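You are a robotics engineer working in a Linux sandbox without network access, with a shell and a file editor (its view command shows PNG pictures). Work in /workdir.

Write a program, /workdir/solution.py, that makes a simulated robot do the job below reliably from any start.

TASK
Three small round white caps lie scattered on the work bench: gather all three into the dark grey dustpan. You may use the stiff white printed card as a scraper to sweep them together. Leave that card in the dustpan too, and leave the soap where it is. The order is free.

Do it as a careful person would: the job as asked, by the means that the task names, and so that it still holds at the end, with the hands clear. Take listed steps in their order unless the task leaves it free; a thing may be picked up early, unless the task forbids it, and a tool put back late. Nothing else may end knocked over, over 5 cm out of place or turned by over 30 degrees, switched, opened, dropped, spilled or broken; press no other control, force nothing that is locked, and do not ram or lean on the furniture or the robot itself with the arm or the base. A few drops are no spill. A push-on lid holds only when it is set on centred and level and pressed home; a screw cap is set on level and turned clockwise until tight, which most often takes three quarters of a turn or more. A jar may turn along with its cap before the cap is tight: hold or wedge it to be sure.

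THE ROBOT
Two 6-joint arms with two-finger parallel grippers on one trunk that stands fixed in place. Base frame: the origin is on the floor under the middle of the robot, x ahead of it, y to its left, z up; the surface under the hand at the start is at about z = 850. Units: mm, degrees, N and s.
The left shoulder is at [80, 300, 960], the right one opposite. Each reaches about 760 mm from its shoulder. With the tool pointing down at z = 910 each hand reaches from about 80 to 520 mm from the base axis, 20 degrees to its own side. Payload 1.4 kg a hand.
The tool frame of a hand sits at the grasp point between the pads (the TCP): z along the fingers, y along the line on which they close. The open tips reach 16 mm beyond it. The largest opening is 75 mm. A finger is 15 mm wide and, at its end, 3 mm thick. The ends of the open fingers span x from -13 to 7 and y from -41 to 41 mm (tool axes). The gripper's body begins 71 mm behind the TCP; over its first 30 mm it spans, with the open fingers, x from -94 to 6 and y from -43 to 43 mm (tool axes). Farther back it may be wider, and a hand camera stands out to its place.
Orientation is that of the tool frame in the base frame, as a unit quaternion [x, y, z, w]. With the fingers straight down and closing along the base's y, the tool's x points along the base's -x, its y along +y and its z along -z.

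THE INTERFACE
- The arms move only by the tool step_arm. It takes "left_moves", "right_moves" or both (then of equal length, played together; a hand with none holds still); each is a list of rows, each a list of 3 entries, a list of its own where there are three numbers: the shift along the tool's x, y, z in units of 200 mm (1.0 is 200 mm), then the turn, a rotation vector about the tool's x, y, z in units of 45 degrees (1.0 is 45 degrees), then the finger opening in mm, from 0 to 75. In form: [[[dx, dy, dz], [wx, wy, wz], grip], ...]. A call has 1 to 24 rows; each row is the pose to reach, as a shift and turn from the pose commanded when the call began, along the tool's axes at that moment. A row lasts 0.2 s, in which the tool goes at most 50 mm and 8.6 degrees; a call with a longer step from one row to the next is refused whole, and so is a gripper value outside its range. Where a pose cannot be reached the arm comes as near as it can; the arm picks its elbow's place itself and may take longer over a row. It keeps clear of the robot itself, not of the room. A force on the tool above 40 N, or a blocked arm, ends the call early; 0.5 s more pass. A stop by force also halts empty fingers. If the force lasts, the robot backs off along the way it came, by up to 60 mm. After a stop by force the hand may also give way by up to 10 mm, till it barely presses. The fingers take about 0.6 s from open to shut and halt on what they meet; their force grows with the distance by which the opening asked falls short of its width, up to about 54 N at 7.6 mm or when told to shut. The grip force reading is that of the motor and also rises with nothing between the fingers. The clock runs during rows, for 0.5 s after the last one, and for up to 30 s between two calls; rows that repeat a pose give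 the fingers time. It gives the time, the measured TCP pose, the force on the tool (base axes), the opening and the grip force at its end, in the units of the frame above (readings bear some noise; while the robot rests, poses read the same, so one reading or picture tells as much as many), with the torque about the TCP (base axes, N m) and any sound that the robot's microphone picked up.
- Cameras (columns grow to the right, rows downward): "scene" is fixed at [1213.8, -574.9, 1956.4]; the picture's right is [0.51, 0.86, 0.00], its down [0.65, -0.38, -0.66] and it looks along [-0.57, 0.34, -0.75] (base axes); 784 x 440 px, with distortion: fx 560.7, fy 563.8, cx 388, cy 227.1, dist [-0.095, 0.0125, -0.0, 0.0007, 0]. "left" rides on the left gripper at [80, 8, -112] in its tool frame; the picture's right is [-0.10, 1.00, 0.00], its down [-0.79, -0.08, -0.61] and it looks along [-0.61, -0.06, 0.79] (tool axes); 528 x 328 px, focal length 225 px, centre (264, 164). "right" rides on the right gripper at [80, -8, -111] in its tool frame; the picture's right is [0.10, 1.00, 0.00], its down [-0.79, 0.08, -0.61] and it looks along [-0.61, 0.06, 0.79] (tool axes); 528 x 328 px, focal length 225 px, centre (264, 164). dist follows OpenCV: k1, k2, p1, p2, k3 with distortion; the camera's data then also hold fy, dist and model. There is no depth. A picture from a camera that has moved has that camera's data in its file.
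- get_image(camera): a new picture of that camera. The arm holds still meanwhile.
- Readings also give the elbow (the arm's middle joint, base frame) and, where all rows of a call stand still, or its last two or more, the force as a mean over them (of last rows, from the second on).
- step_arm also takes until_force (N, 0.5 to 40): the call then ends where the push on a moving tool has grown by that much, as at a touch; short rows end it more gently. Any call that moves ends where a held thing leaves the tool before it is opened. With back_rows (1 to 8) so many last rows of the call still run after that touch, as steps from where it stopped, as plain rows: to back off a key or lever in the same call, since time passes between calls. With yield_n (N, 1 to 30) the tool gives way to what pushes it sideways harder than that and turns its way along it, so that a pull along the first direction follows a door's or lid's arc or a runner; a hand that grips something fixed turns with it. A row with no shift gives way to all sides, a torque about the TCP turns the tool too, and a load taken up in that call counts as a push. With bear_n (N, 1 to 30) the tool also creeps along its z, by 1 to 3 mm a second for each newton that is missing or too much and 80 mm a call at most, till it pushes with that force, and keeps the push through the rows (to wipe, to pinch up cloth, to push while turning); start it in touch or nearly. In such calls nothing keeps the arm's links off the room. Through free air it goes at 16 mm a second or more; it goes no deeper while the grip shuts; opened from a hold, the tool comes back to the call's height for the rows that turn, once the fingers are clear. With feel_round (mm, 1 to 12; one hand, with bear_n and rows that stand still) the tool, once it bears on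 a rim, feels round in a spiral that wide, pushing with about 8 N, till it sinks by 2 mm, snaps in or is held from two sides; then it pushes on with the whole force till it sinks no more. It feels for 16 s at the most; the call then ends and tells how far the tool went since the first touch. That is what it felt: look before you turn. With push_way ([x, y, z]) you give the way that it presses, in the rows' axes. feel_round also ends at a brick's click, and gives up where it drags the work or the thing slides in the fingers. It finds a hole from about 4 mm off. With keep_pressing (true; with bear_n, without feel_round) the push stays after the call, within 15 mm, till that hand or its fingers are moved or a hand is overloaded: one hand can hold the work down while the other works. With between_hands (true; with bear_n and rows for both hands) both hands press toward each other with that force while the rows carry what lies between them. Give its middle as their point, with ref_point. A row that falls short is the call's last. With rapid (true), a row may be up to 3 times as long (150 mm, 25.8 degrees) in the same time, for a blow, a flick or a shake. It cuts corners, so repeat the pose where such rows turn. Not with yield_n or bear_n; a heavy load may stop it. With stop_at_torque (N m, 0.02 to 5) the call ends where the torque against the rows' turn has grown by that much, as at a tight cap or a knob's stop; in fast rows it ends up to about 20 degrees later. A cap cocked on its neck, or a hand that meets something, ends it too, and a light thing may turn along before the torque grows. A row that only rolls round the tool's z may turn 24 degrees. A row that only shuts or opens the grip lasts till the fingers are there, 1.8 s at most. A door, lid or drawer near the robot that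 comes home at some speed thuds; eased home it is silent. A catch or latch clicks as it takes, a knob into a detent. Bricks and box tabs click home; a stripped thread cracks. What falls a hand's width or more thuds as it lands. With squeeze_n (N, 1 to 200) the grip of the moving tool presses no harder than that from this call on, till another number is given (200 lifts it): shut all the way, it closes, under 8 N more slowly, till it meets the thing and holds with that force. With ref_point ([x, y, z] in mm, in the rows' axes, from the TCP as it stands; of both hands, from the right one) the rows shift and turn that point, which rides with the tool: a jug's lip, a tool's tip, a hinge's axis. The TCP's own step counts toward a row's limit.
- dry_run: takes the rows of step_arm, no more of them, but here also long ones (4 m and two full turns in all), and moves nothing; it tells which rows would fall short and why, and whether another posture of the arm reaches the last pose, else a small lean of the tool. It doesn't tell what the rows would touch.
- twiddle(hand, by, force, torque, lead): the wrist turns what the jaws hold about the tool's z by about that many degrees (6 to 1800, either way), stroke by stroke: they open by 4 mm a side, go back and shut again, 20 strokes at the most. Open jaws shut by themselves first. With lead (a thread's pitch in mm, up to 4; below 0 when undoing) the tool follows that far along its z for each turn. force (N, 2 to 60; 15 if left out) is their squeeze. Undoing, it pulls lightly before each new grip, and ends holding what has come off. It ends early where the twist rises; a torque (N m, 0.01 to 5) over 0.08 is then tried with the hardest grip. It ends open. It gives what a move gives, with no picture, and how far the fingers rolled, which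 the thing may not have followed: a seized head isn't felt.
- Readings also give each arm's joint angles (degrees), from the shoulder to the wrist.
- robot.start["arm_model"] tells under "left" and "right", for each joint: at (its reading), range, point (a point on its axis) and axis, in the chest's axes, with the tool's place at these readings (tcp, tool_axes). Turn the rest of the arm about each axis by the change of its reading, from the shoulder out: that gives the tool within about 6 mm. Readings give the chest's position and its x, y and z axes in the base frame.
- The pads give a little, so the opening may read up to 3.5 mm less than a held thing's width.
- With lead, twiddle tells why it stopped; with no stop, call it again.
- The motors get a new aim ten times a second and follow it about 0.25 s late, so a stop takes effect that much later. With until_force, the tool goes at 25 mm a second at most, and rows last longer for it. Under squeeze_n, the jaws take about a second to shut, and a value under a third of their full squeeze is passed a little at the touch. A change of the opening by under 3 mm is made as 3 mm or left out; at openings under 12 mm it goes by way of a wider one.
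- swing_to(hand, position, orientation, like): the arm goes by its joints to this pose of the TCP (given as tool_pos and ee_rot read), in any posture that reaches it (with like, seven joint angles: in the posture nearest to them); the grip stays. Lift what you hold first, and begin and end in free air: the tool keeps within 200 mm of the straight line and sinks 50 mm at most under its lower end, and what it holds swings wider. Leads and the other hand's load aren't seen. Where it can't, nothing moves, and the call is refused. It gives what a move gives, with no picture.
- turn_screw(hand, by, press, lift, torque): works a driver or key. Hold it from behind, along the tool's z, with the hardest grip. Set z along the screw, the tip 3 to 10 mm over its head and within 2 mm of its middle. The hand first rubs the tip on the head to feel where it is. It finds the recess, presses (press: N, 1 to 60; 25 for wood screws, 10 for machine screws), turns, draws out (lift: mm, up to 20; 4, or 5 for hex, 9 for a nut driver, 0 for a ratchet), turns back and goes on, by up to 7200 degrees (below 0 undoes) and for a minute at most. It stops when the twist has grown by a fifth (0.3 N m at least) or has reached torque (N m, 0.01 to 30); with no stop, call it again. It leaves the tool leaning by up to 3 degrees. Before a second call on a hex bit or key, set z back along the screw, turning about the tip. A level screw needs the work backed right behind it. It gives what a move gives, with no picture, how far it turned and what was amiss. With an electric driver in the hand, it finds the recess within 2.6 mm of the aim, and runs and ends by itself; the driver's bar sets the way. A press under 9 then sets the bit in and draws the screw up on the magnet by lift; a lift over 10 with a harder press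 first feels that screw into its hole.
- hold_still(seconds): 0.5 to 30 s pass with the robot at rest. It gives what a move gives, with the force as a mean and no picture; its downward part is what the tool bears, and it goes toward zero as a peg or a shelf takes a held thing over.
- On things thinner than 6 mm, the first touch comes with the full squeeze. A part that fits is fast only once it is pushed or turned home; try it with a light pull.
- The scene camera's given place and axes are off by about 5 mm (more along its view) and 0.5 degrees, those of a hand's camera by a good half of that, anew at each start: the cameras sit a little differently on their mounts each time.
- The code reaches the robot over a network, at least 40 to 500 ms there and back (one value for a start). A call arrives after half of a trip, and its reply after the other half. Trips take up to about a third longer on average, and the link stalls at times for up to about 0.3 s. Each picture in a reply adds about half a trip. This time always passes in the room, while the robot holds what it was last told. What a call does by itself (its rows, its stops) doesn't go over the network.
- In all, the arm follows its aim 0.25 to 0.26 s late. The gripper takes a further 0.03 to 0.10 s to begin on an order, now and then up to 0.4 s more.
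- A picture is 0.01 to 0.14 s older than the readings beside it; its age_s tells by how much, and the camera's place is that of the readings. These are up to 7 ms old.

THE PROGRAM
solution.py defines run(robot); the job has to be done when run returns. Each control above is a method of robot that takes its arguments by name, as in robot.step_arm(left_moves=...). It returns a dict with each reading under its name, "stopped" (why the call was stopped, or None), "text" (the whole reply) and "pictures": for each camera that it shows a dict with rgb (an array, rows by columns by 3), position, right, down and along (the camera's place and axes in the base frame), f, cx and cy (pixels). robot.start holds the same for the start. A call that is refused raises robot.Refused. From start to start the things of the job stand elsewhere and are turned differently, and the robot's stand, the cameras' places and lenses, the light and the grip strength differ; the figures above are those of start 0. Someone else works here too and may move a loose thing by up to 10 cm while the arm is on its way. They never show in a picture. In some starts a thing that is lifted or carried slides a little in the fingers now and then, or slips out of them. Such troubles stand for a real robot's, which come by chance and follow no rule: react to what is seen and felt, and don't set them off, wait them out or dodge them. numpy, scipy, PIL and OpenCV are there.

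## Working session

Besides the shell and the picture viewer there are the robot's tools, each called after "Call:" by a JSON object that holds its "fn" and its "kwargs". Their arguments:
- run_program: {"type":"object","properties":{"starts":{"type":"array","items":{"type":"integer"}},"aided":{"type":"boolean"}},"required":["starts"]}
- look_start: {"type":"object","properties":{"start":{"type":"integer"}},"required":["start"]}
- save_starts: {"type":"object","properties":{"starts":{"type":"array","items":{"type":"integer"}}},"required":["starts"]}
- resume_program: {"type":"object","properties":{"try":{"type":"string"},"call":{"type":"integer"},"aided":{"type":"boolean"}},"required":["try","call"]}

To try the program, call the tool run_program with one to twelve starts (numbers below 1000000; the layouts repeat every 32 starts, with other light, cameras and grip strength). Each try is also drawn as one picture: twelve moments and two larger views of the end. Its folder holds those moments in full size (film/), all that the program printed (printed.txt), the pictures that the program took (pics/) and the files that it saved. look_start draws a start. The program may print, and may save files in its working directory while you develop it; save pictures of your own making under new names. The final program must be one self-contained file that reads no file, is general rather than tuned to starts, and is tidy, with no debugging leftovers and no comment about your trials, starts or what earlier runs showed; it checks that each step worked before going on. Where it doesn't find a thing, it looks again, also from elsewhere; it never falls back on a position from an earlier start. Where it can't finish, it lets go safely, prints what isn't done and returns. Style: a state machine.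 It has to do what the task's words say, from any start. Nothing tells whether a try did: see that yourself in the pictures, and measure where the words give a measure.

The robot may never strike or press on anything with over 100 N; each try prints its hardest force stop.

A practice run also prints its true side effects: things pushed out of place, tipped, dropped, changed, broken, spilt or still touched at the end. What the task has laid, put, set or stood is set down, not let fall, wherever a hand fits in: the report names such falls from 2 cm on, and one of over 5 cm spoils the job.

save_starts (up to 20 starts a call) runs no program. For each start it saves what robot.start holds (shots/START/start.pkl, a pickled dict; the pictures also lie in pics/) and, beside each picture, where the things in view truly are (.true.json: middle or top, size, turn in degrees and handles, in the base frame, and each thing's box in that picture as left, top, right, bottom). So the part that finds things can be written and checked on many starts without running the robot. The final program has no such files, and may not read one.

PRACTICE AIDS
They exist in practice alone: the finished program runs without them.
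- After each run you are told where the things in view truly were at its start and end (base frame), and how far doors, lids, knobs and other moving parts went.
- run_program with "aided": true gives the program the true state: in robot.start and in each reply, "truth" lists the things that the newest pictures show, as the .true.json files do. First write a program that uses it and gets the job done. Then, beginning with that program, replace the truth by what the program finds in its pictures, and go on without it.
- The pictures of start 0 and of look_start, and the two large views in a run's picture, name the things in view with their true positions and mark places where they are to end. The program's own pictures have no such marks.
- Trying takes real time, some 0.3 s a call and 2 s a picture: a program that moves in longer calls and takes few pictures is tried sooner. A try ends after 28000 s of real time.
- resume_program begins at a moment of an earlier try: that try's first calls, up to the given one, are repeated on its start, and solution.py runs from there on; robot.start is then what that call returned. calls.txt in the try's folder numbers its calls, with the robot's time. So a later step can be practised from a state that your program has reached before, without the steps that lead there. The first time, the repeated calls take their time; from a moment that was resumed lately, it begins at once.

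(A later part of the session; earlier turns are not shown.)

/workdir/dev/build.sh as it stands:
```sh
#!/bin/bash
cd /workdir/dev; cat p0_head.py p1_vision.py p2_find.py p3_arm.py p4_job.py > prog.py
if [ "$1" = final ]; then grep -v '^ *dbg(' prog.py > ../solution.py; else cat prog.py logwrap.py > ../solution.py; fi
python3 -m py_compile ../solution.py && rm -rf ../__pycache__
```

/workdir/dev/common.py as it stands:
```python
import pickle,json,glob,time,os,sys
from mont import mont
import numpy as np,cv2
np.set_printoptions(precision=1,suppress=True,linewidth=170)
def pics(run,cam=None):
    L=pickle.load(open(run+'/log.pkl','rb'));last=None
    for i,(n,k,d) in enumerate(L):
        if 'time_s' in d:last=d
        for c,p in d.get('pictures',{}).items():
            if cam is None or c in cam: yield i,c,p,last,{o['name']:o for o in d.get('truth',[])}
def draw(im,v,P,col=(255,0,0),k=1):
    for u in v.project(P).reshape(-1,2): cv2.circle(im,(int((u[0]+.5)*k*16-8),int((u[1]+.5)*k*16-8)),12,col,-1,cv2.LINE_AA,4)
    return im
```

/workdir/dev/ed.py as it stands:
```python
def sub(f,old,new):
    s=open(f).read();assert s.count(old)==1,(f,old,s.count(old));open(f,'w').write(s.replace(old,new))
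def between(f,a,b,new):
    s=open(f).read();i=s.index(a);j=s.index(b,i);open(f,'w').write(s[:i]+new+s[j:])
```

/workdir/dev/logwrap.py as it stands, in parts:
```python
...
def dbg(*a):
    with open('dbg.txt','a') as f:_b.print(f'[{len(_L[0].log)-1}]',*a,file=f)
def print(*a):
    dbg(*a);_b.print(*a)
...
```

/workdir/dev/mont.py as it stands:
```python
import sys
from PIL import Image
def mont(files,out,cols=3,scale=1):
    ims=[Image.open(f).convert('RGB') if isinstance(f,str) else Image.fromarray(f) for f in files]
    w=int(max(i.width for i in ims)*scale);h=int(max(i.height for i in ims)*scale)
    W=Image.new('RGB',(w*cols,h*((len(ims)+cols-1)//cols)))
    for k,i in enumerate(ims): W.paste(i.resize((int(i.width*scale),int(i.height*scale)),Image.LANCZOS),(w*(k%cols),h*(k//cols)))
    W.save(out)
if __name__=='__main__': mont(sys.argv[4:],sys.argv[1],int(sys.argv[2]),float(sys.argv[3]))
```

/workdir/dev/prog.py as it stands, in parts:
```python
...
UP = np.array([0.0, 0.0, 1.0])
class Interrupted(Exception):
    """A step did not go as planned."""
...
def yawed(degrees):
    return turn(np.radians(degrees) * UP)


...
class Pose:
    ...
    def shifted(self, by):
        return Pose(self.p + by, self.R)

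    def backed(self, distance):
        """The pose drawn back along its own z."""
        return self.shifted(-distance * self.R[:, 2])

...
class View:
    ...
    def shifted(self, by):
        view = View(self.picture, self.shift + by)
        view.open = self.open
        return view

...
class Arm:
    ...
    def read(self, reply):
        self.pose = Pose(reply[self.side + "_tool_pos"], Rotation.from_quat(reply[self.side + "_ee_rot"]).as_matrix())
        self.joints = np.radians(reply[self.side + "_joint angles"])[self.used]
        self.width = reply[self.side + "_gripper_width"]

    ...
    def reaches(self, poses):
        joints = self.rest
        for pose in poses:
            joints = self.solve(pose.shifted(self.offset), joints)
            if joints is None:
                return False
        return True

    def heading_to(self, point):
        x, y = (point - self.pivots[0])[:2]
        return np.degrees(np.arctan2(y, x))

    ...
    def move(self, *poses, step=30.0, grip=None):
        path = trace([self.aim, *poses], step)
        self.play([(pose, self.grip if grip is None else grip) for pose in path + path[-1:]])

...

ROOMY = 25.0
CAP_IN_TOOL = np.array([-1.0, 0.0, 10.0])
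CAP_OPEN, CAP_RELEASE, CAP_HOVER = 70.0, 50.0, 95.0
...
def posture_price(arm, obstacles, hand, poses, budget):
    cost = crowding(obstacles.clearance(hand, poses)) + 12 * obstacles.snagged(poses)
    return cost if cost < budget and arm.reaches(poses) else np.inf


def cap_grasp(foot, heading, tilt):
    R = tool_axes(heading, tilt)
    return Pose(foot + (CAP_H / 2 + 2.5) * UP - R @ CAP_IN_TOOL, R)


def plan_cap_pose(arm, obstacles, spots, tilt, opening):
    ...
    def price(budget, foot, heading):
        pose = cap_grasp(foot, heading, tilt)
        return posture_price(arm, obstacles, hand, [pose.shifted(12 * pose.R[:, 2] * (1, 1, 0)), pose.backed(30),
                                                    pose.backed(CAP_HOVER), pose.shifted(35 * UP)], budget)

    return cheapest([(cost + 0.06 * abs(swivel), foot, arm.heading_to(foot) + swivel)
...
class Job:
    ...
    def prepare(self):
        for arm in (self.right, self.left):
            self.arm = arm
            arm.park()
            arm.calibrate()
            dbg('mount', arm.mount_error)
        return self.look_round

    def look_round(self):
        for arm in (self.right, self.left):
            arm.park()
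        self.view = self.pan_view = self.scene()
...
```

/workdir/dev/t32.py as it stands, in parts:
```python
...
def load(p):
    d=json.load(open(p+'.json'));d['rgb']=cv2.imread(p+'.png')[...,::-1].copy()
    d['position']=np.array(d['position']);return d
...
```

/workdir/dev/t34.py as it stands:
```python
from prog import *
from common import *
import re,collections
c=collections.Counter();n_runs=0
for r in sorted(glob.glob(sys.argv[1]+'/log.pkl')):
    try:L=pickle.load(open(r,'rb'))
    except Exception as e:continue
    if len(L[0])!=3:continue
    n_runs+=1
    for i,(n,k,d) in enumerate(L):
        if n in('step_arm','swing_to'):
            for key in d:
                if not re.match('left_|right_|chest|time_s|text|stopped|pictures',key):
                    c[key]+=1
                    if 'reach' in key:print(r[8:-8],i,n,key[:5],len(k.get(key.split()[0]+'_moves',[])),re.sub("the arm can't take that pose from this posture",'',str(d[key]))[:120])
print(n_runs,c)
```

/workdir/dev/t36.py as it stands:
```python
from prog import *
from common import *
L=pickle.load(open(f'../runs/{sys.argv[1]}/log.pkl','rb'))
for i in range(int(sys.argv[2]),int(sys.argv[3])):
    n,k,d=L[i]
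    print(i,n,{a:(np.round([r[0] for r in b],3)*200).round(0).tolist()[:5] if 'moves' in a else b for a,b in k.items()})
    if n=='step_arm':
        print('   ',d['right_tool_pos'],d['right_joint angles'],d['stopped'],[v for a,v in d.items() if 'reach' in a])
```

```bash
cd /workdir/dev; sed -n '/^\[7[0-9]\] STATE take_cap/,$p' ../runs/036_start143/dbg.txt | cut -c1-170 | head -60; python3 t34.py '../runs/036*'; sed -i "s/right_tool_pos'\],d\['right_joint angles'\]/left_tool_pos'],d['left_joint angles']/" t36.py; python3 t36.py 036_start143 79 98
```

```text
036_start143 90 step_arm left  7 row 2 (row 2: ; short by 8.0 mm and 0.0 degrees)
036_start143 94 step_arm left  4 row 2 (row 2: ; short by 10.0 mm and 0.0 degrees)
036_start143 96 step_arm left  2 row 1 (row 1: ; short by 7.0 mm and 0.0 degrees)
036_start143 98 step_arm left  3 row 2 (row 2: ; short by 8.0 mm and 1.0 degrees)
1 Counter({"right joints allow a turn about the tool's z of": 52, "left joints allow a turn about the tool's z of": 31, 'left hand out of reach, approached as far as the arm can': 4})
79 step_arm {'left_moves': [[0.0, 0.0, 0.0], [0.0, 0.0, 0.0]]}
    [507.3, 156.0, 1044.6] [17.8, 36.3, 0.0, 42.3, 75.5, 89.8, 0.2] None []
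80 get_image {'camera': 'left'}
81 swing_to {'hand': 'left', 'position': [552.0379883243072, 97.78698691646235, 1000.0], 'like': [27.600058675465277, 38.23343591889177, 0.0, 54.198730679917965, 56.12045556508233, 117.99842968818884, 49.12820188400203], 'orientation': [-0.23892926700621708, 0.9053333744838411, 0.019551999655883848, 0.350573823499458]}
82 step_arm {'left_moves': [[16.0, 3.0, 19.0], [33.0, 7.0, 38.0], [33.0, 7.0, 38.0]]}
    [552.6, 97.9, 952.5] [27.3, 49.5, 0.0, 42.4, 66.0, 117.3, 49.2] None []
83 get_image {'camera': 'left'}
84 step_arm {'left_moves': [[-1.0, -4.0, 14.0], [-2.0, -8.0, 28.0], [-3.0, -12.0, 42.0], [-5.0, -16.0, 56.0], [-5.0, -16.0, 56.0]]}
    [590.2, 98.6, 908.8] [25.4, 62.0, 0.0, 29.2, 65.5, 116.6, 47.3] None []
85 get_image {'camera': 'left'}
86 step_arm {'left_moves': [[0.0, 0.0, 7.0], [0.0, 1.0, 15.0], [0.0, 1.0, 22.0], [1.0, 2.0, 30.0], [1.0, 2.0, 37.0]]}
    [609.9, 112.2, 874.3] [23.2, 67.0, 0.0, 27.4, 61.8, 115.8, 45.2] None []
87 get_image {'camera': 'left'}
88 step_arm {'left_moves': [[-2.0, -0.0, -6.0], [-4.0, -0.0, -11.0], [-6.0, -0.0, -17.0], [-6.0, -0.0, -10.0], [-6.0, -0.0, -3.0]]}
    [611.8, 112.7, 875.5] [23.0, 70.1, 0.0, 20.9, 65.3, 115.4, 44.4] None []
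89 get_image {'camera': 'left'}
90 step_arm {'left_moves': [[-2.0, -1.0, -7.0], [-3.0, -3.0, -13.0], [-5.0, -4.0, -20.0], [-5.0, -4.0, -13.0], [-5.0, -4.0, -6.0]]}
    [612.0, 112.2, 875.5] [23.1, 70.7, 0.0, 19.8, 65.8, 115.4, 44.6] None ["row 2 (row 2: the arm can't take that pose from this posture; short by 8.0 mm and 0.0 degrees)"]
91 get_image {'camera': 'left'}
92 step_arm {'left_moves': [[0.0, -0.0, -0.0], [0.0, -0.0, -0.0]]}
    [612.0, 112.2, 875.6] [23.1, 70.6, 0.0, 19.8, 65.8, 115.4, 44.6] None []
93 step_arm {'left_moves': [[0.0, 0.0, 0.0], [0.0, 0.0, 0.0]], 'squeeze_n': 25}
    [613.4, 113.3, 878.5] [22.9, 69.8, 0.0, 20.9, 65.0, 115.3, 44.5] None []
94 step_arm {'left_moves': [[-6.0, 0.0, -8.0], [-12.0, 0.0, -15.0], [-18.0, 0.0, -23.0], [-18.0, 0.0, -23.0]]}
    [609.3, 114.8, 879.3] [22.9, 70.0, 0.0, 20.1, 66.6, 115.3, 44.5] None ["row 2 (row 2: the arm can't take that pose from this posture; short by 10.0 mm and 0.0 degrees)"]
95 step_arm {'left_moves': [[0.0, 0.0, 0.0], [0.0, 0.0, 0.0]]}
    [609.3, 114.8, 879.3] [22.9, 70.0, 0.0, 20.1, 66.6, 115.3, 44.5] None []
96 step_arm {'left_moves': [[-10.0, -3.0, -10.0], [-10.0, -3.0, -10.0]]}
    [604.2, 116.8, 868.3] [22.9, 72.2, 0.0, 17.6, 69.0, 115.4, 44.5] None ["row 1 (row 1: the arm can't take that pose from this posture; short by 7.0 mm and 0.0 degrees)"]
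97 step_arm {'left_moves': [[0.0, 0.0, 0.0], [0.0, 0.0, 0.0]]}
    [611.7, 113.9, 880.2] [22.9, 72.5, 0.0, 15.0, 68.8, 115.4, 44.5] None []
```

```bash
cd /workdir/dev; awk -F'[][]' '$2>=70 && $2<=135' ../runs/036_start143/dbg.txt | cut -c1-200; cat > t38.py <<'E'
from prog import *
from common import *
r='../runs/036_start143'
L=pickle.load(open(r+'/log.pkl','rb'))
ims=[list(L[i][2]['pictures'].values())[0]['rgb'] for i in (80,83,87,91)]
cv2.imwrite('/tmp/m.png',cv2.cvtColor(np.vstack([np.hstack(ims[:2]),np.hstack(ims[2:])]),cv2.COLOR_RGB2BGR))
E
python3 t38.py
```

```text
[70] down [ 0.5 -0.6 -2. ] width 31.6
[73] set 0.86 [3.7 0.1 0.3] offset [ 9.6 -1.1  6.7]
[74] STATE look_round
[77] pan 0.98 [ 548.1 -320.1  850.2] 90.31498355699797
[77] card again 0.95 [ 599.2 -302.3  852.2] 86.9864019365554
[77] caps [(0.83, [482.0, -308.0]), (0.81, [528.0, -285.0]), (0.57, [605.0, 125.0]), (0.38, [248.0, 10.0]), (0.35, [702.0, -520.0]), (0.3, [720.0, 142.0])]
[77] STATE decide
[77] STATE search
[80] caps [(0.77, [632.0, 105.0])]
[80] STATE decide
[80] STATE take_cap
[80] plan left [inf nan nan] [24.8 27.2 34. ]
[83] sight 0.76 [614.  112.2 855. ] err [ -0.8 -15.5  96.7]
[85] sight 0.77 [616.8 115.  854.4] err [ 1.8  2.8 43.7]
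[87] sight 0.84 [613.  114.3 857.9] err [-5.7 -0.3  3.4]
[89] sight 0.83 [618.6 112.6 859.2] err [-7.3 -4.3  4. ]
[91] sight 0.83 [618.8 112.  859.6] err [-5.7 -4.2  1.6]
[93] width 31.6 rest [ 0.2 -3.7 -1.3]
[93] STATE set_cap
[93] spot [460.   6. 850.] [326.6  86.3  -0.3] -36.322722963132875 lift 26.0 first 26.0
[94] set_cap: the arm has fallen short
[94] STATE recover
[95] STATE put_back
[96] put_back: the arm has fallen short
[96] STATE recover
[97] STATE put_back
[101] STATE look_round
[104] pan 0.99 [ 548.1 -320.1  850.1] 90.31735499565792
[104] card again 0.95 [ 599.2 -302.4  852.2] 87.0878713810036
[104] caps [(0.84, [482.0, -308.0]), (0.81, [528.0, -285.0]), (0.52, [625.0, 132.0]), (0.38, [702.0, -520.0]), (0.36, [288.0, -165.0]), (0.35, [248.0, 10.0])]
[104] STATE decide
[104] STATE search
[107] caps [(0.68, [622.0, 135.0]), (0.48, [815.0, 218.0]), (0.37, [812.0, 170.0]), (0.36, [788.0, -140.0]), (0.32, [755.0, 208.0]), (0.31, [632.0, -18.0])]
[107] STATE decide
[107] STATE take_cap
[107] plan left [inf nan nan] [19.3  3.5 40. ]
[110] sight 0.80 [628.9 122.9 860.3] err [ 3.5  3.4 84. ]
[112] sight 0.77 [626.5 126.7 860. ] err [ 1.1  3.3 39.8]
[114] sight 0.72 [624.1 127.9 859.7] err [ 3.1  1.8 -1.1]
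[116] width 32.0 rest [-1.1  0.5 -3.8]
[116] STATE set_cap
[116] spot [460.   6. 850.] [326.6  86.2  -0.3] -36.322722963132875 lift 26.0 first 26.0
[120] down [ 2.4 -0.3  0.1] width 32.0
[123] set 0.79 [ 7.8 -4.   2.4] offset [-1.9 -4.6 10. ]
[124] STATE look_round
[127] pan 0.99 [ 548.  -320.1  850.1] 90.30508748939312
[127] card again 0.95 [ 599.2 -302.3  852.2] 87.04260967915913
[127] caps [(0.84, [482.0, -310.0]), (0.81, [528.0, -285.0]), (0.41, [455.0, 15.0]), (0.38, [248.0, 10.0])]
[127] STATE decide
[127] STATE take_cap
[127] plan right [29.5 38.6 20. ] [ 13.4 -35.8  27. ]
[130] sight 0.63 [469.6  25.7 844.5] err [-11.7   4.2 103.8]
[132] sight 0.83 [463.3  21.  852.5] err [ 0.5  1.4 36.1]
[134] sight 0.78 [466.5  21.4 849.5] err [ 2.3 -1.2  5.5]
```

View /tmp/m.png

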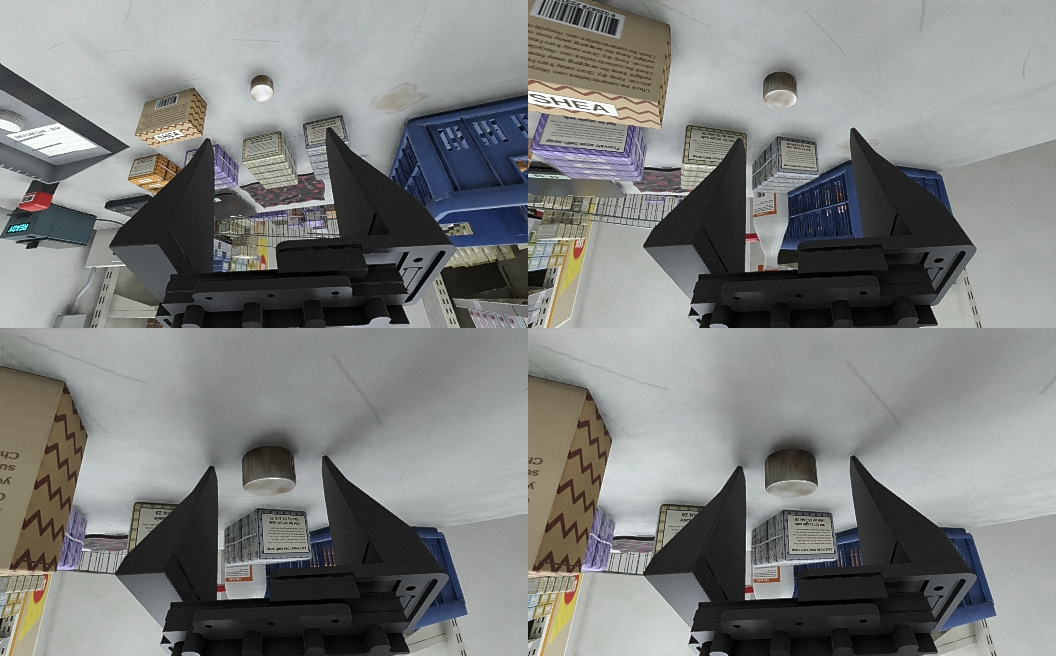

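```bash
cd /workdir/dev; cat > /tmp/e5.py <<'E'
from ed import *
f='p3_arm.py'
sub(f,'''        return posture_price(arm, obstacles, hand, [pose.shifted(12 * pose.R[:, 2] * (1, 1, 0)), pose.backed(30),
                                                    pose.backed(CAP_HOVER), pose.shifted(35 * UP)], budget)
''','''        cost = posture_price(arm, obstacles, hand, [pose.shifted(12 * pose.R[:, 2] * (1, 1, 0)), pose.backed(30),
                                                    pose.backed(CAP_HOVER), pose.shifted(35 * UP)], budget)
        farther = pose.shifted(SPARE_REACH * yawed(arm.heading_to(foot))[:, 0] + 10 * UP)
        return cost + 12 if cost < np.inf and not arm.reaches([farther]) else cost
''')
sub(f,'ROOMY = 25.0\n','ROOMY, SPARE_REACH = 25.0, 25.0\n')
f='p4_job.py'
sub(f,'''            return self.look_round
        arm.move(cap_grasp(seen, heading, tilt).backed(36), step=15)
''','''            return self.look_round
        if not arm.reaches([cap_grasp(foot, heading, tilt)]):
            raise Interrupted("the cap is too far out for this grasp")
        arm.move(cap_grasp(seen, heading, tilt).backed(36), step=15)
''')
E
PYTHONPATH=. python3 /tmp/e5.py && ./build.sh; awk 'length>120' prog.py | grep -v dbg
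cat > t39.py <<'E'
from prog import *
from common import *
import re,os
out=[]
for r in sorted(sum((glob.glob(a+'/log.pkl') for a in sys.argv[1:]),[])):
    try:L=pickle.load(open(r,'rb'))
    except Exception as e:continue
    if len(L[0])!=3:continue
    e=[(d[s+'_joint angles'][3],s[0],i) for i,(n,k,d) in enumerate(L) for s in('left','right') if s+'_joint angles' in d]
    out.append((min(e),r[8:-8]))
print(len(out),np.percentile([o[0][0] for o in out],[0,5,10,25,50]))
for o in sorted(out)[:14]:
    t=open('../runs/'+o[1]+'/dbg.txt').read()
    st=[m.group(2) for m in re.finditer(r'\[(\d+)\] STATE (\w+)',t) if int(m.group(1))<o[0][2]]
    print(o,st[-1:])
E
python3 t39.py '../runs/02[0-5]*' '../runs/030*'
```

```text
55 [18.7 28.4 30.8 33.1 37.6]
((18.7, 'r', 60), '021_start82') ['set_cap']
((24.8, 'r', 137), '021_start77') ['set_cap']
((28.1, 'r', 62), '023_start100') ['set_cap']
((28.5, 'r', 126), '022_start77') ['set_cap']
((28.6, 'l', 87), '024_start106') ['take_cap']
((30.7, 'l', 74), '023_start110') ['take_cap']
((30.9, 'l', 90), '025_start116') ['set_cap']
((31.4, 'l', 94), '022_start93') ['take_cap']
((31.8, 'l', 91), '021_start84') ['take_cap']
((32.0, 'r', 121), '023_start109') ['take_cap']
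((32.5, 'r', 66), '022_start92') ['set_cap']
((32.8, 'l', 75), '023_start102') ['look_round']
((32.8, 'r', 66), '024_start107') ['set_cap']
((32.9, 'r', 140), '030_start129') ['set_cap']
```

Call:
{"fn": "run_program", "kwargs": {"starts": [143,142,145,148,141,137]}}

```text
start 143: the program ran to its end; ended at 195 s after 123 calls; force stops 0; side effects: none; picture: runs/037_start143/film.png
truly, at the start (base frame, mm): lime shampoo cap middle [460.0, -30.0, 860.0], turned 90.0 degrees; dustpan middle [550.0, -358.0, 882.0], turned 90.0 degrees; gummy bottle cap middle [610.0, 120.0, 860.0], turned 90.0 degrees; musk shampoo cap middle [480.0, 90.0, 860.0], turned 90.0 degrees; shelf care card middle [600.0, -20.0, 914.0], turned 90.0 degrees; shea soap box middle [600.0, -20.0, 882.0], turned 90.0 degrees; dusty rose soap pack middle [780.0, 195.0, 879.0], turned 90.0 degrees; dusty lemon soap pack middle [790.0, 80.0, 878.0], turned 90.0 degrees
truly, at the end (base frame, mm): lime shampoo cap middle [534.0, -287.0, 864.0], turned 56.0 degrees; dustpan middle [550.0, -358.0, 882.0], turned 90.0 degrees; gummy bottle cap middle [518.0, -337.0, 864.0], turned -60.0 degrees; musk shampoo cap middle [486.0, -307.0, 864.0], turned 65.0 degrees; shelf care card middle [603.0, -302.0, 854.0], turned 86.0 degrees
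truly, parts that move: stamp's sprung foot slides from 0 (shut) to 12 (open) mm: -0 at the start, -0 to -0 on the way, -0 at the end; scan key slides from 0 (shut) to 2 (open) mm: -0 at the start, -0 to -0 on the way, -0 at the end; kitchen scale tare button slides from 0 (shut) to 2 (open) mm: -0 at the start, -0 to -0 on the way, -0 at the end
Done: the three caps and the card lie in the dustpan.

start 142: the program ran to its end; ended at 231 s after 132 calls; force stops 0; side effects: none; picture: runs/037_start142/film.png
truly, at the start (base frame, mm): lime shampoo cap middle [460.0, -30.0, 860.0], turned 90.0 degrees; dustpan middle [499.0, -350.0, 882.0], turned 93.0 degrees; gummy bottle cap middle [610.0, 120.0, 860.0], turned 90.0 degrees; musk shampoo cap middle [480.0, 90.0, 860.0], turned 90.0 degrees; shelf care card middle [600.0, -20.0, 914.0], turned 90.0 degrees; shea soap box middle [600.0, -20.0, 882.0], turned 90.0 degrees; self-inking stamp middle [720.0, -520.0, 894.0], turned -90.0 degrees; stamp's sprung foot middle [720.0, -520.0, 869.0], slid to -0.0 (shut 0.0, open 12.0); dusty rose soap pack middle [780.0, 195.0, 879.0], turned 90.0 degrees; sticky herbal soap pack middle [780.0, -180.0, 878.0], turned 90.0 degrees; dusty aqua soap pack middle [770.0, -50.0, 878.0], turned 90.0 degrees
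truly, at the end (base frame, mm): lime shampoo cap middle [494.0, -280.0, 864.0], turned 58.0 degrees; dustpan middle [499.0, -351.0, 882.0], turned 93.0 degrees; gummy bottle cap middle [448.0, -337.0, 864.0], turned -36.0 degrees; musk shampoo cap middle [434.0, -282.0, 864.0], turned 48.0 degrees; shelf care card middle [560.0, -290.0, 854.0], turned 90.0 degrees
truly, parts that move: stamp's sprung foot slides from 0 (shut) to 12 (open) mm: -0 at the start, -0 to -0 on the way, -0 at the end; scan key slides from 0 (shut) to 2 (open) mm: -0 at the start, -0 to -0 on the way, -0 at the end; kitchen scale tare button slides from 0 (shut) to 2 (open) mm: -0 at the start, -0 to -0 on the way, -0 at the end
Done: the three caps and the card lie in the dustpan.

start 145: the program ran to its end; ended at 192 s after 122 calls; force stops 0; side effects: none; picture: runs/037_start145/film.png
truly, at the start (base frame, mm): lime shampoo cap middle [460.0, -30.0, 860.0], turned 90.0 degrees; dustpan middle [550.0, -367.0, 882.0], turned 95.0 degrees; gummy bottle cap middle [610.0, 120.0, 860.0], turned 90.0 degrees; musk shampoo cap middle [480.0, 90.0, 860.0], turned 90.0 degrees; shelf care card middle [600.0, -20.0, 914.0], turned 90.0 degrees; shea soap box middle [600.0, -20.0, 882.0], turned 90.0 degrees; dusty rose soap pack middle [780.0, 195.0, 879.0], turned 90.0 degrees; dusty lemon soap pack middle [790.0, 80.0, 878.0], turned 90.0 degrees
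truly, at the end (base frame, mm): lime shampoo cap middle [525.0, -297.0, 864.0], turned 57.0 degrees; dustpan middle [550.0, -367.0, 882.0], turned 95.0 degrees; gummy bottle cap middle [529.0, -348.0, 864.0], turned 4.0 degrees; musk shampoo cap middle [479.0, -319.0, 864.0], turned 63.0 degrees; shelf care card middle [600.0, -304.0, 854.0], turned 92.0 degrees
truly, parts that move: stamp's sprung foot slides from 0 (shut) to 12 (open) mm: -0 at the start, -0 to -0 on the way, -0 at the end; scan key slides from 0 (shut) to 2 (open) mm: -0 at the start, -0 to -0 on the way, -0 at the end; kitchen scale tare button slides from 0 (shut) to 2 (open) mm: -0 at the start, -0 to -0 on the way, -0 at the end
Done: the three caps and the card lie in the dustpan.

start 148: the program ran to its end; ended at 226 s after 140 calls; force stops 0; side effects: none; picture: runs/037_start148/film.png
truly, at the start (base frame, mm): lime shampoo cap middle [460.0, 20.0, 860.0], turned 90.0 degrees; dustpan middle [550.0, -308.0, 882.0], turned 90.0 degrees; gummy bottle cap middle [610.0, 170.0, 860.0], turned 90.0 degrees; musk shampoo cap middle [480.0, 140.0, 860.0], turned 90.0 degrees; shelf care card middle [600.0, 30.0, 914.0], turned 90.0 degrees; shea soap box middle [600.0, 30.0, 882.0], turned 90.0 degrees; dusty rose soap pack middle [780.0, 245.0, 879.0], turned 90.0 degrees; dusty lemon soap pack middle [790.0, 130.0, 878.0], turned 90.0 degrees; self-inking stamp middle [720.0, -470.0, 894.0], turned -90.0 degrees; stamp's sprung foot middle [720.0, -470.0, 869.0], slid to -0.0 (shut 0.0, open 12.0)
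truly, at the end (base frame, mm): lime shampoo cap middle [482.0, -240.0, 864.0], turned 59.0 degrees; dustpan middle [550.0, -308.0, 882.0], turned 90.0 degrees; gummy bottle cap middle [600.0, -287.0, 864.0], turned -15.0 degrees; musk shampoo cap middle [533.0, -289.0, 864.0], turned -30.0 degrees; shelf care card middle [576.0, -239.0, 854.0], turned 0.0 degrees
truly, parts that move: stamp's sprung foot slides from 0 (shut) to 12 (open) mm: -0 at the start, -0 to -0 on the way, -0 at the end; scan key slides from 0 (shut) to 2 (open) mm: -0 at the start, -0 to -0 on the way, -0 at the end; kitchen scale tare button slides from 0 (shut) to 2 (open) mm: -0 at the start, -0 to -0 on the way, -0 at the end; print key slides from 0 (shut) to 2 (open) mm: -0 at the start, -0 to -0 on the way, -0 at the end; top pedestal drawer slides from 0 (shut) to 455 (open) mm: 0 at the start, 0 to 0 on the way, 0 at the end
Done: the three caps and the card lie in the dustpan.

start 141: the program ran to its end; ended at 229 s after 145 calls; force stops 0; side effects: none; picture: runs/037_start141/film.png
truly, at the start (base frame, mm): lime shampoo cap middle [460.0, 70.0, 860.0], turned 90.0 degrees; dustpan middle [508.0, -245.0, 882.0], turned -87.0 degrees; gummy bottle cap middle [610.0, 220.0, 860.0], turned 90.0 degrees; musk shampoo cap middle [480.0, 190.0, 860.0], turned 90.0 degrees; shelf care card middle [600.0, 80.0, 914.0], turned 90.0 degrees; shea soap box middle [600.0, 80.0, 882.0], turned 90.0 degrees; dusty rose soap pack middle [780.0, 295.0, 879.0], turned 90.0 degrees; dusty lemon soap pack middle [790.0, 180.0, 878.0], turned 90.0 degrees; self-inking stamp middle [720.0, -420.0, 894.0], turned -90.0 degrees; stamp's sprung foot middle [720.0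, -420.0, 869.0], slid to -0.0 (shut 0.0, open 12.0)
truly, at the end (base frame, mm): lime shampoo cap middle [492.0, -320.0, 864.0], turned 47.0 degrees; dustpan middle [504.0, -249.0, 882.0], turned -85.0 degrees; gummy bottle cap middle [460.0, -278.0, 864.0], turned 81.0 degrees; musk shampoo cap middle [420.0, -324.0, 864.0], turned -17.0 degrees; shelf care card middle [560.0, -300.0, 854.0], turned 93.0 degrees
truly, parts that move: stamp's sprung foot slides from 0 (shut) to 12 (open) mm: -0 at the start, -0 to -0 on the way, -0 at the end
Done: the three caps and the card lie in the dustpan.

start 137: the program ran to its end; ended at 185 s after 120 calls; force stops 0; side effects: none; picture: runs/037_start137/film.png
truly, at the start (base frame, mm): lime shampoo cap middle [360.0, 20.0, 860.0], turned 90.0 degrees; dustpan middle [431.0, -234.0, 882.0], turned -95.0 degrees; gummy bottle cap middle [510.0, 170.0, 860.0], turned 90.0 degrees; musk shampoo cap middle [380.0, 140.0, 860.0], turned 90.0 degrees; shelf care card middle [500.0, 30.0, 914.0], turned 90.0 degrees; self-inking stamp middle [620.0, -470.0, 894.0], turned -90.0 degrees; stamp's sprung foot middle [620.0, -470.0, 869.0], slid to -0.0 (shut 0.0, open 12.0); dusty rose soap pack middle [680.0, 245.0, 879.0], turned 90.0 degrees; shea soap box middle [500.0, 30.0, 882.0], turned 90.0 degrees; sticky herbal soap pack middle [680.0, -130.0, 878.0], turned 90.0 degrees; dusty lemon soap pack middle [690.0, 130.0, 878.0], turned 90.0 degrees; dusty aqua soap pack middle [670.0, 0.0, 878.0], turned 90.0 degrees; scan key middle [800.0, -370.0, 879.0], slid to -0.0 (shut 0.0, open 2.0)
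truly, at the end (base frame, mm): lime shampoo cap middle [407.0, -303.0, 864.0], turned 44.0 degrees; dustpan middle [432.0, -233.0, 882.0], turned -95.0 degrees; gummy bottle cap middle [382.0, -247.0, 864.0], turned 99.0 degrees; musk shampoo cap middle [344.0, -290.0, 864.0], turned 16.0 degrees; shelf care card middle [476.0, -297.0, 854.0], turned 85.0 degrees
truly, parts that move: stamp's sprung foot slides from 0 (shut) to 12 (open) mm: -0 at the start, -0 to -0 on the way, -0 at the end; scan key slides from 0 (shut) to 2 (open) mm: -0 at the start, -0 to -0 on the way, -0 at the end; kitchen scale tare button slides from 0 (shut) to 2 (open) mm: -0 at the start, -0 to -0 on the way, -0 at the end
Done: the three caps and the card lie in the dustpan.
```

```bash
cd /workdir/dev; python3 t39.py '../runs/037*'; python3 t34.py '../runs/037*'; for d in ../runs/037*; do echo $d; grep -h 'plan' $d/dbg.txt; done; ./build.sh final; cp ../solution.py attic/final_v6.py; grep -c dbg ../solution.py; awk 'length>120' ../solution.py | wc -l
```

```text
6 [35.9 36.2 36.6 37.6 39.1]
((35.9, 'l', 82), '037_start142') ['search']
((37.3, 'r', 138), '037_start148') ['look_round']
((38.6, 'r', 83), '037_start141') ['set_cap']
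((39.6, 'r', 63), '037_start137') ['set_cap']
((40.7, 'l', 77), '037_start145') ['search']
((41.4, 'l', 79), '037_start143') ['search']
6 Counter({"right joints allow a turn about the tool's z of": 306, "left joints allow a turn about the tool's z of": 110})
../runs/037_start137
[29] plan right [ 0.  46.9 20. ] [  2.3 -43.5  20. ]
[52] plan right [ 6.7 54.  27. ] [  1.9 -27.1  20. ]
[75] plan left [113.8  46.3  46. ] [  3.7 -16.5  20. ]
[97] plan right [ 5.3 47.4 20. ] [  1.5 -38.8  20. ]
../runs/037_start141
[29] plan right [ 1. 43. 27.] [  8.1 -29.2  20. ]
[52] plan left [59.8 49.4 46. ] [  8.8 -13.9  20. ]
[72] plan right [ 3.1 82.2 20. ] [ 15.7 -36.2  20. ]
[98] plan left [inf nan nan] [11.4 -7.7 27. ]
[122] plan right [14.7 57.4 20. ] [ 15.6 -35.6  20. ]
../runs/037_start142
[30] plan right [ 0.  33.2 20. ] [ 11.3 -40.6  20. ]
[53] plan right [ 3.  42.1 34. ] [  7.4 -28.1  20. ]
[83] plan left [inf nan nan] [ 11.6 -19.4  34. ]
[103] plan right [10.3 37.6 27. ] [ 13.4 -35.4  27. ]
../runs/037_start143
[29] plan right [ 0.  34.6 20. ] [ 18.3 -39.7  20. ]
[52] plan right [ 8.9 43.4 34. ] [  6.8 -26.6  20. ]
[80] plan left [inf nan nan] [31.2  2.2 34. ]
[100] plan right [29.2 37.1 27. ] [ 15.7 -35.3  20. ]
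../runs/037_start145
[30] plan right [ 0.  34.2 20. ] [ 16.  -39.7  27. ]
[53] plan right [ 8.8 43.  34. ] [  6.8 -26.7  20. ]
[79] plan left [inf nan nan] [ 13.1 -38.2  34. ]
[99] plan right [22.9 37.3 20. ] [ 15.2 -36.4  20. ]
../runs/037_start148
[29] plan right [ 0.  39.5 20. ] [ 13.7 -34.4  27. ]
[52] plan left [13.9 46.8 40. ] [  7.8 -20.4  20. ]
[74] plan right [ 8.9 37.6 27. ] [ 15.1 -35.8  27. ]
[97] plan left [inf nan nan] [ 12.5 -12.9  34. ]
[117] plan right [34.  37.6 34. ] [ 13.4 -35.8  27. ]
0
0
```

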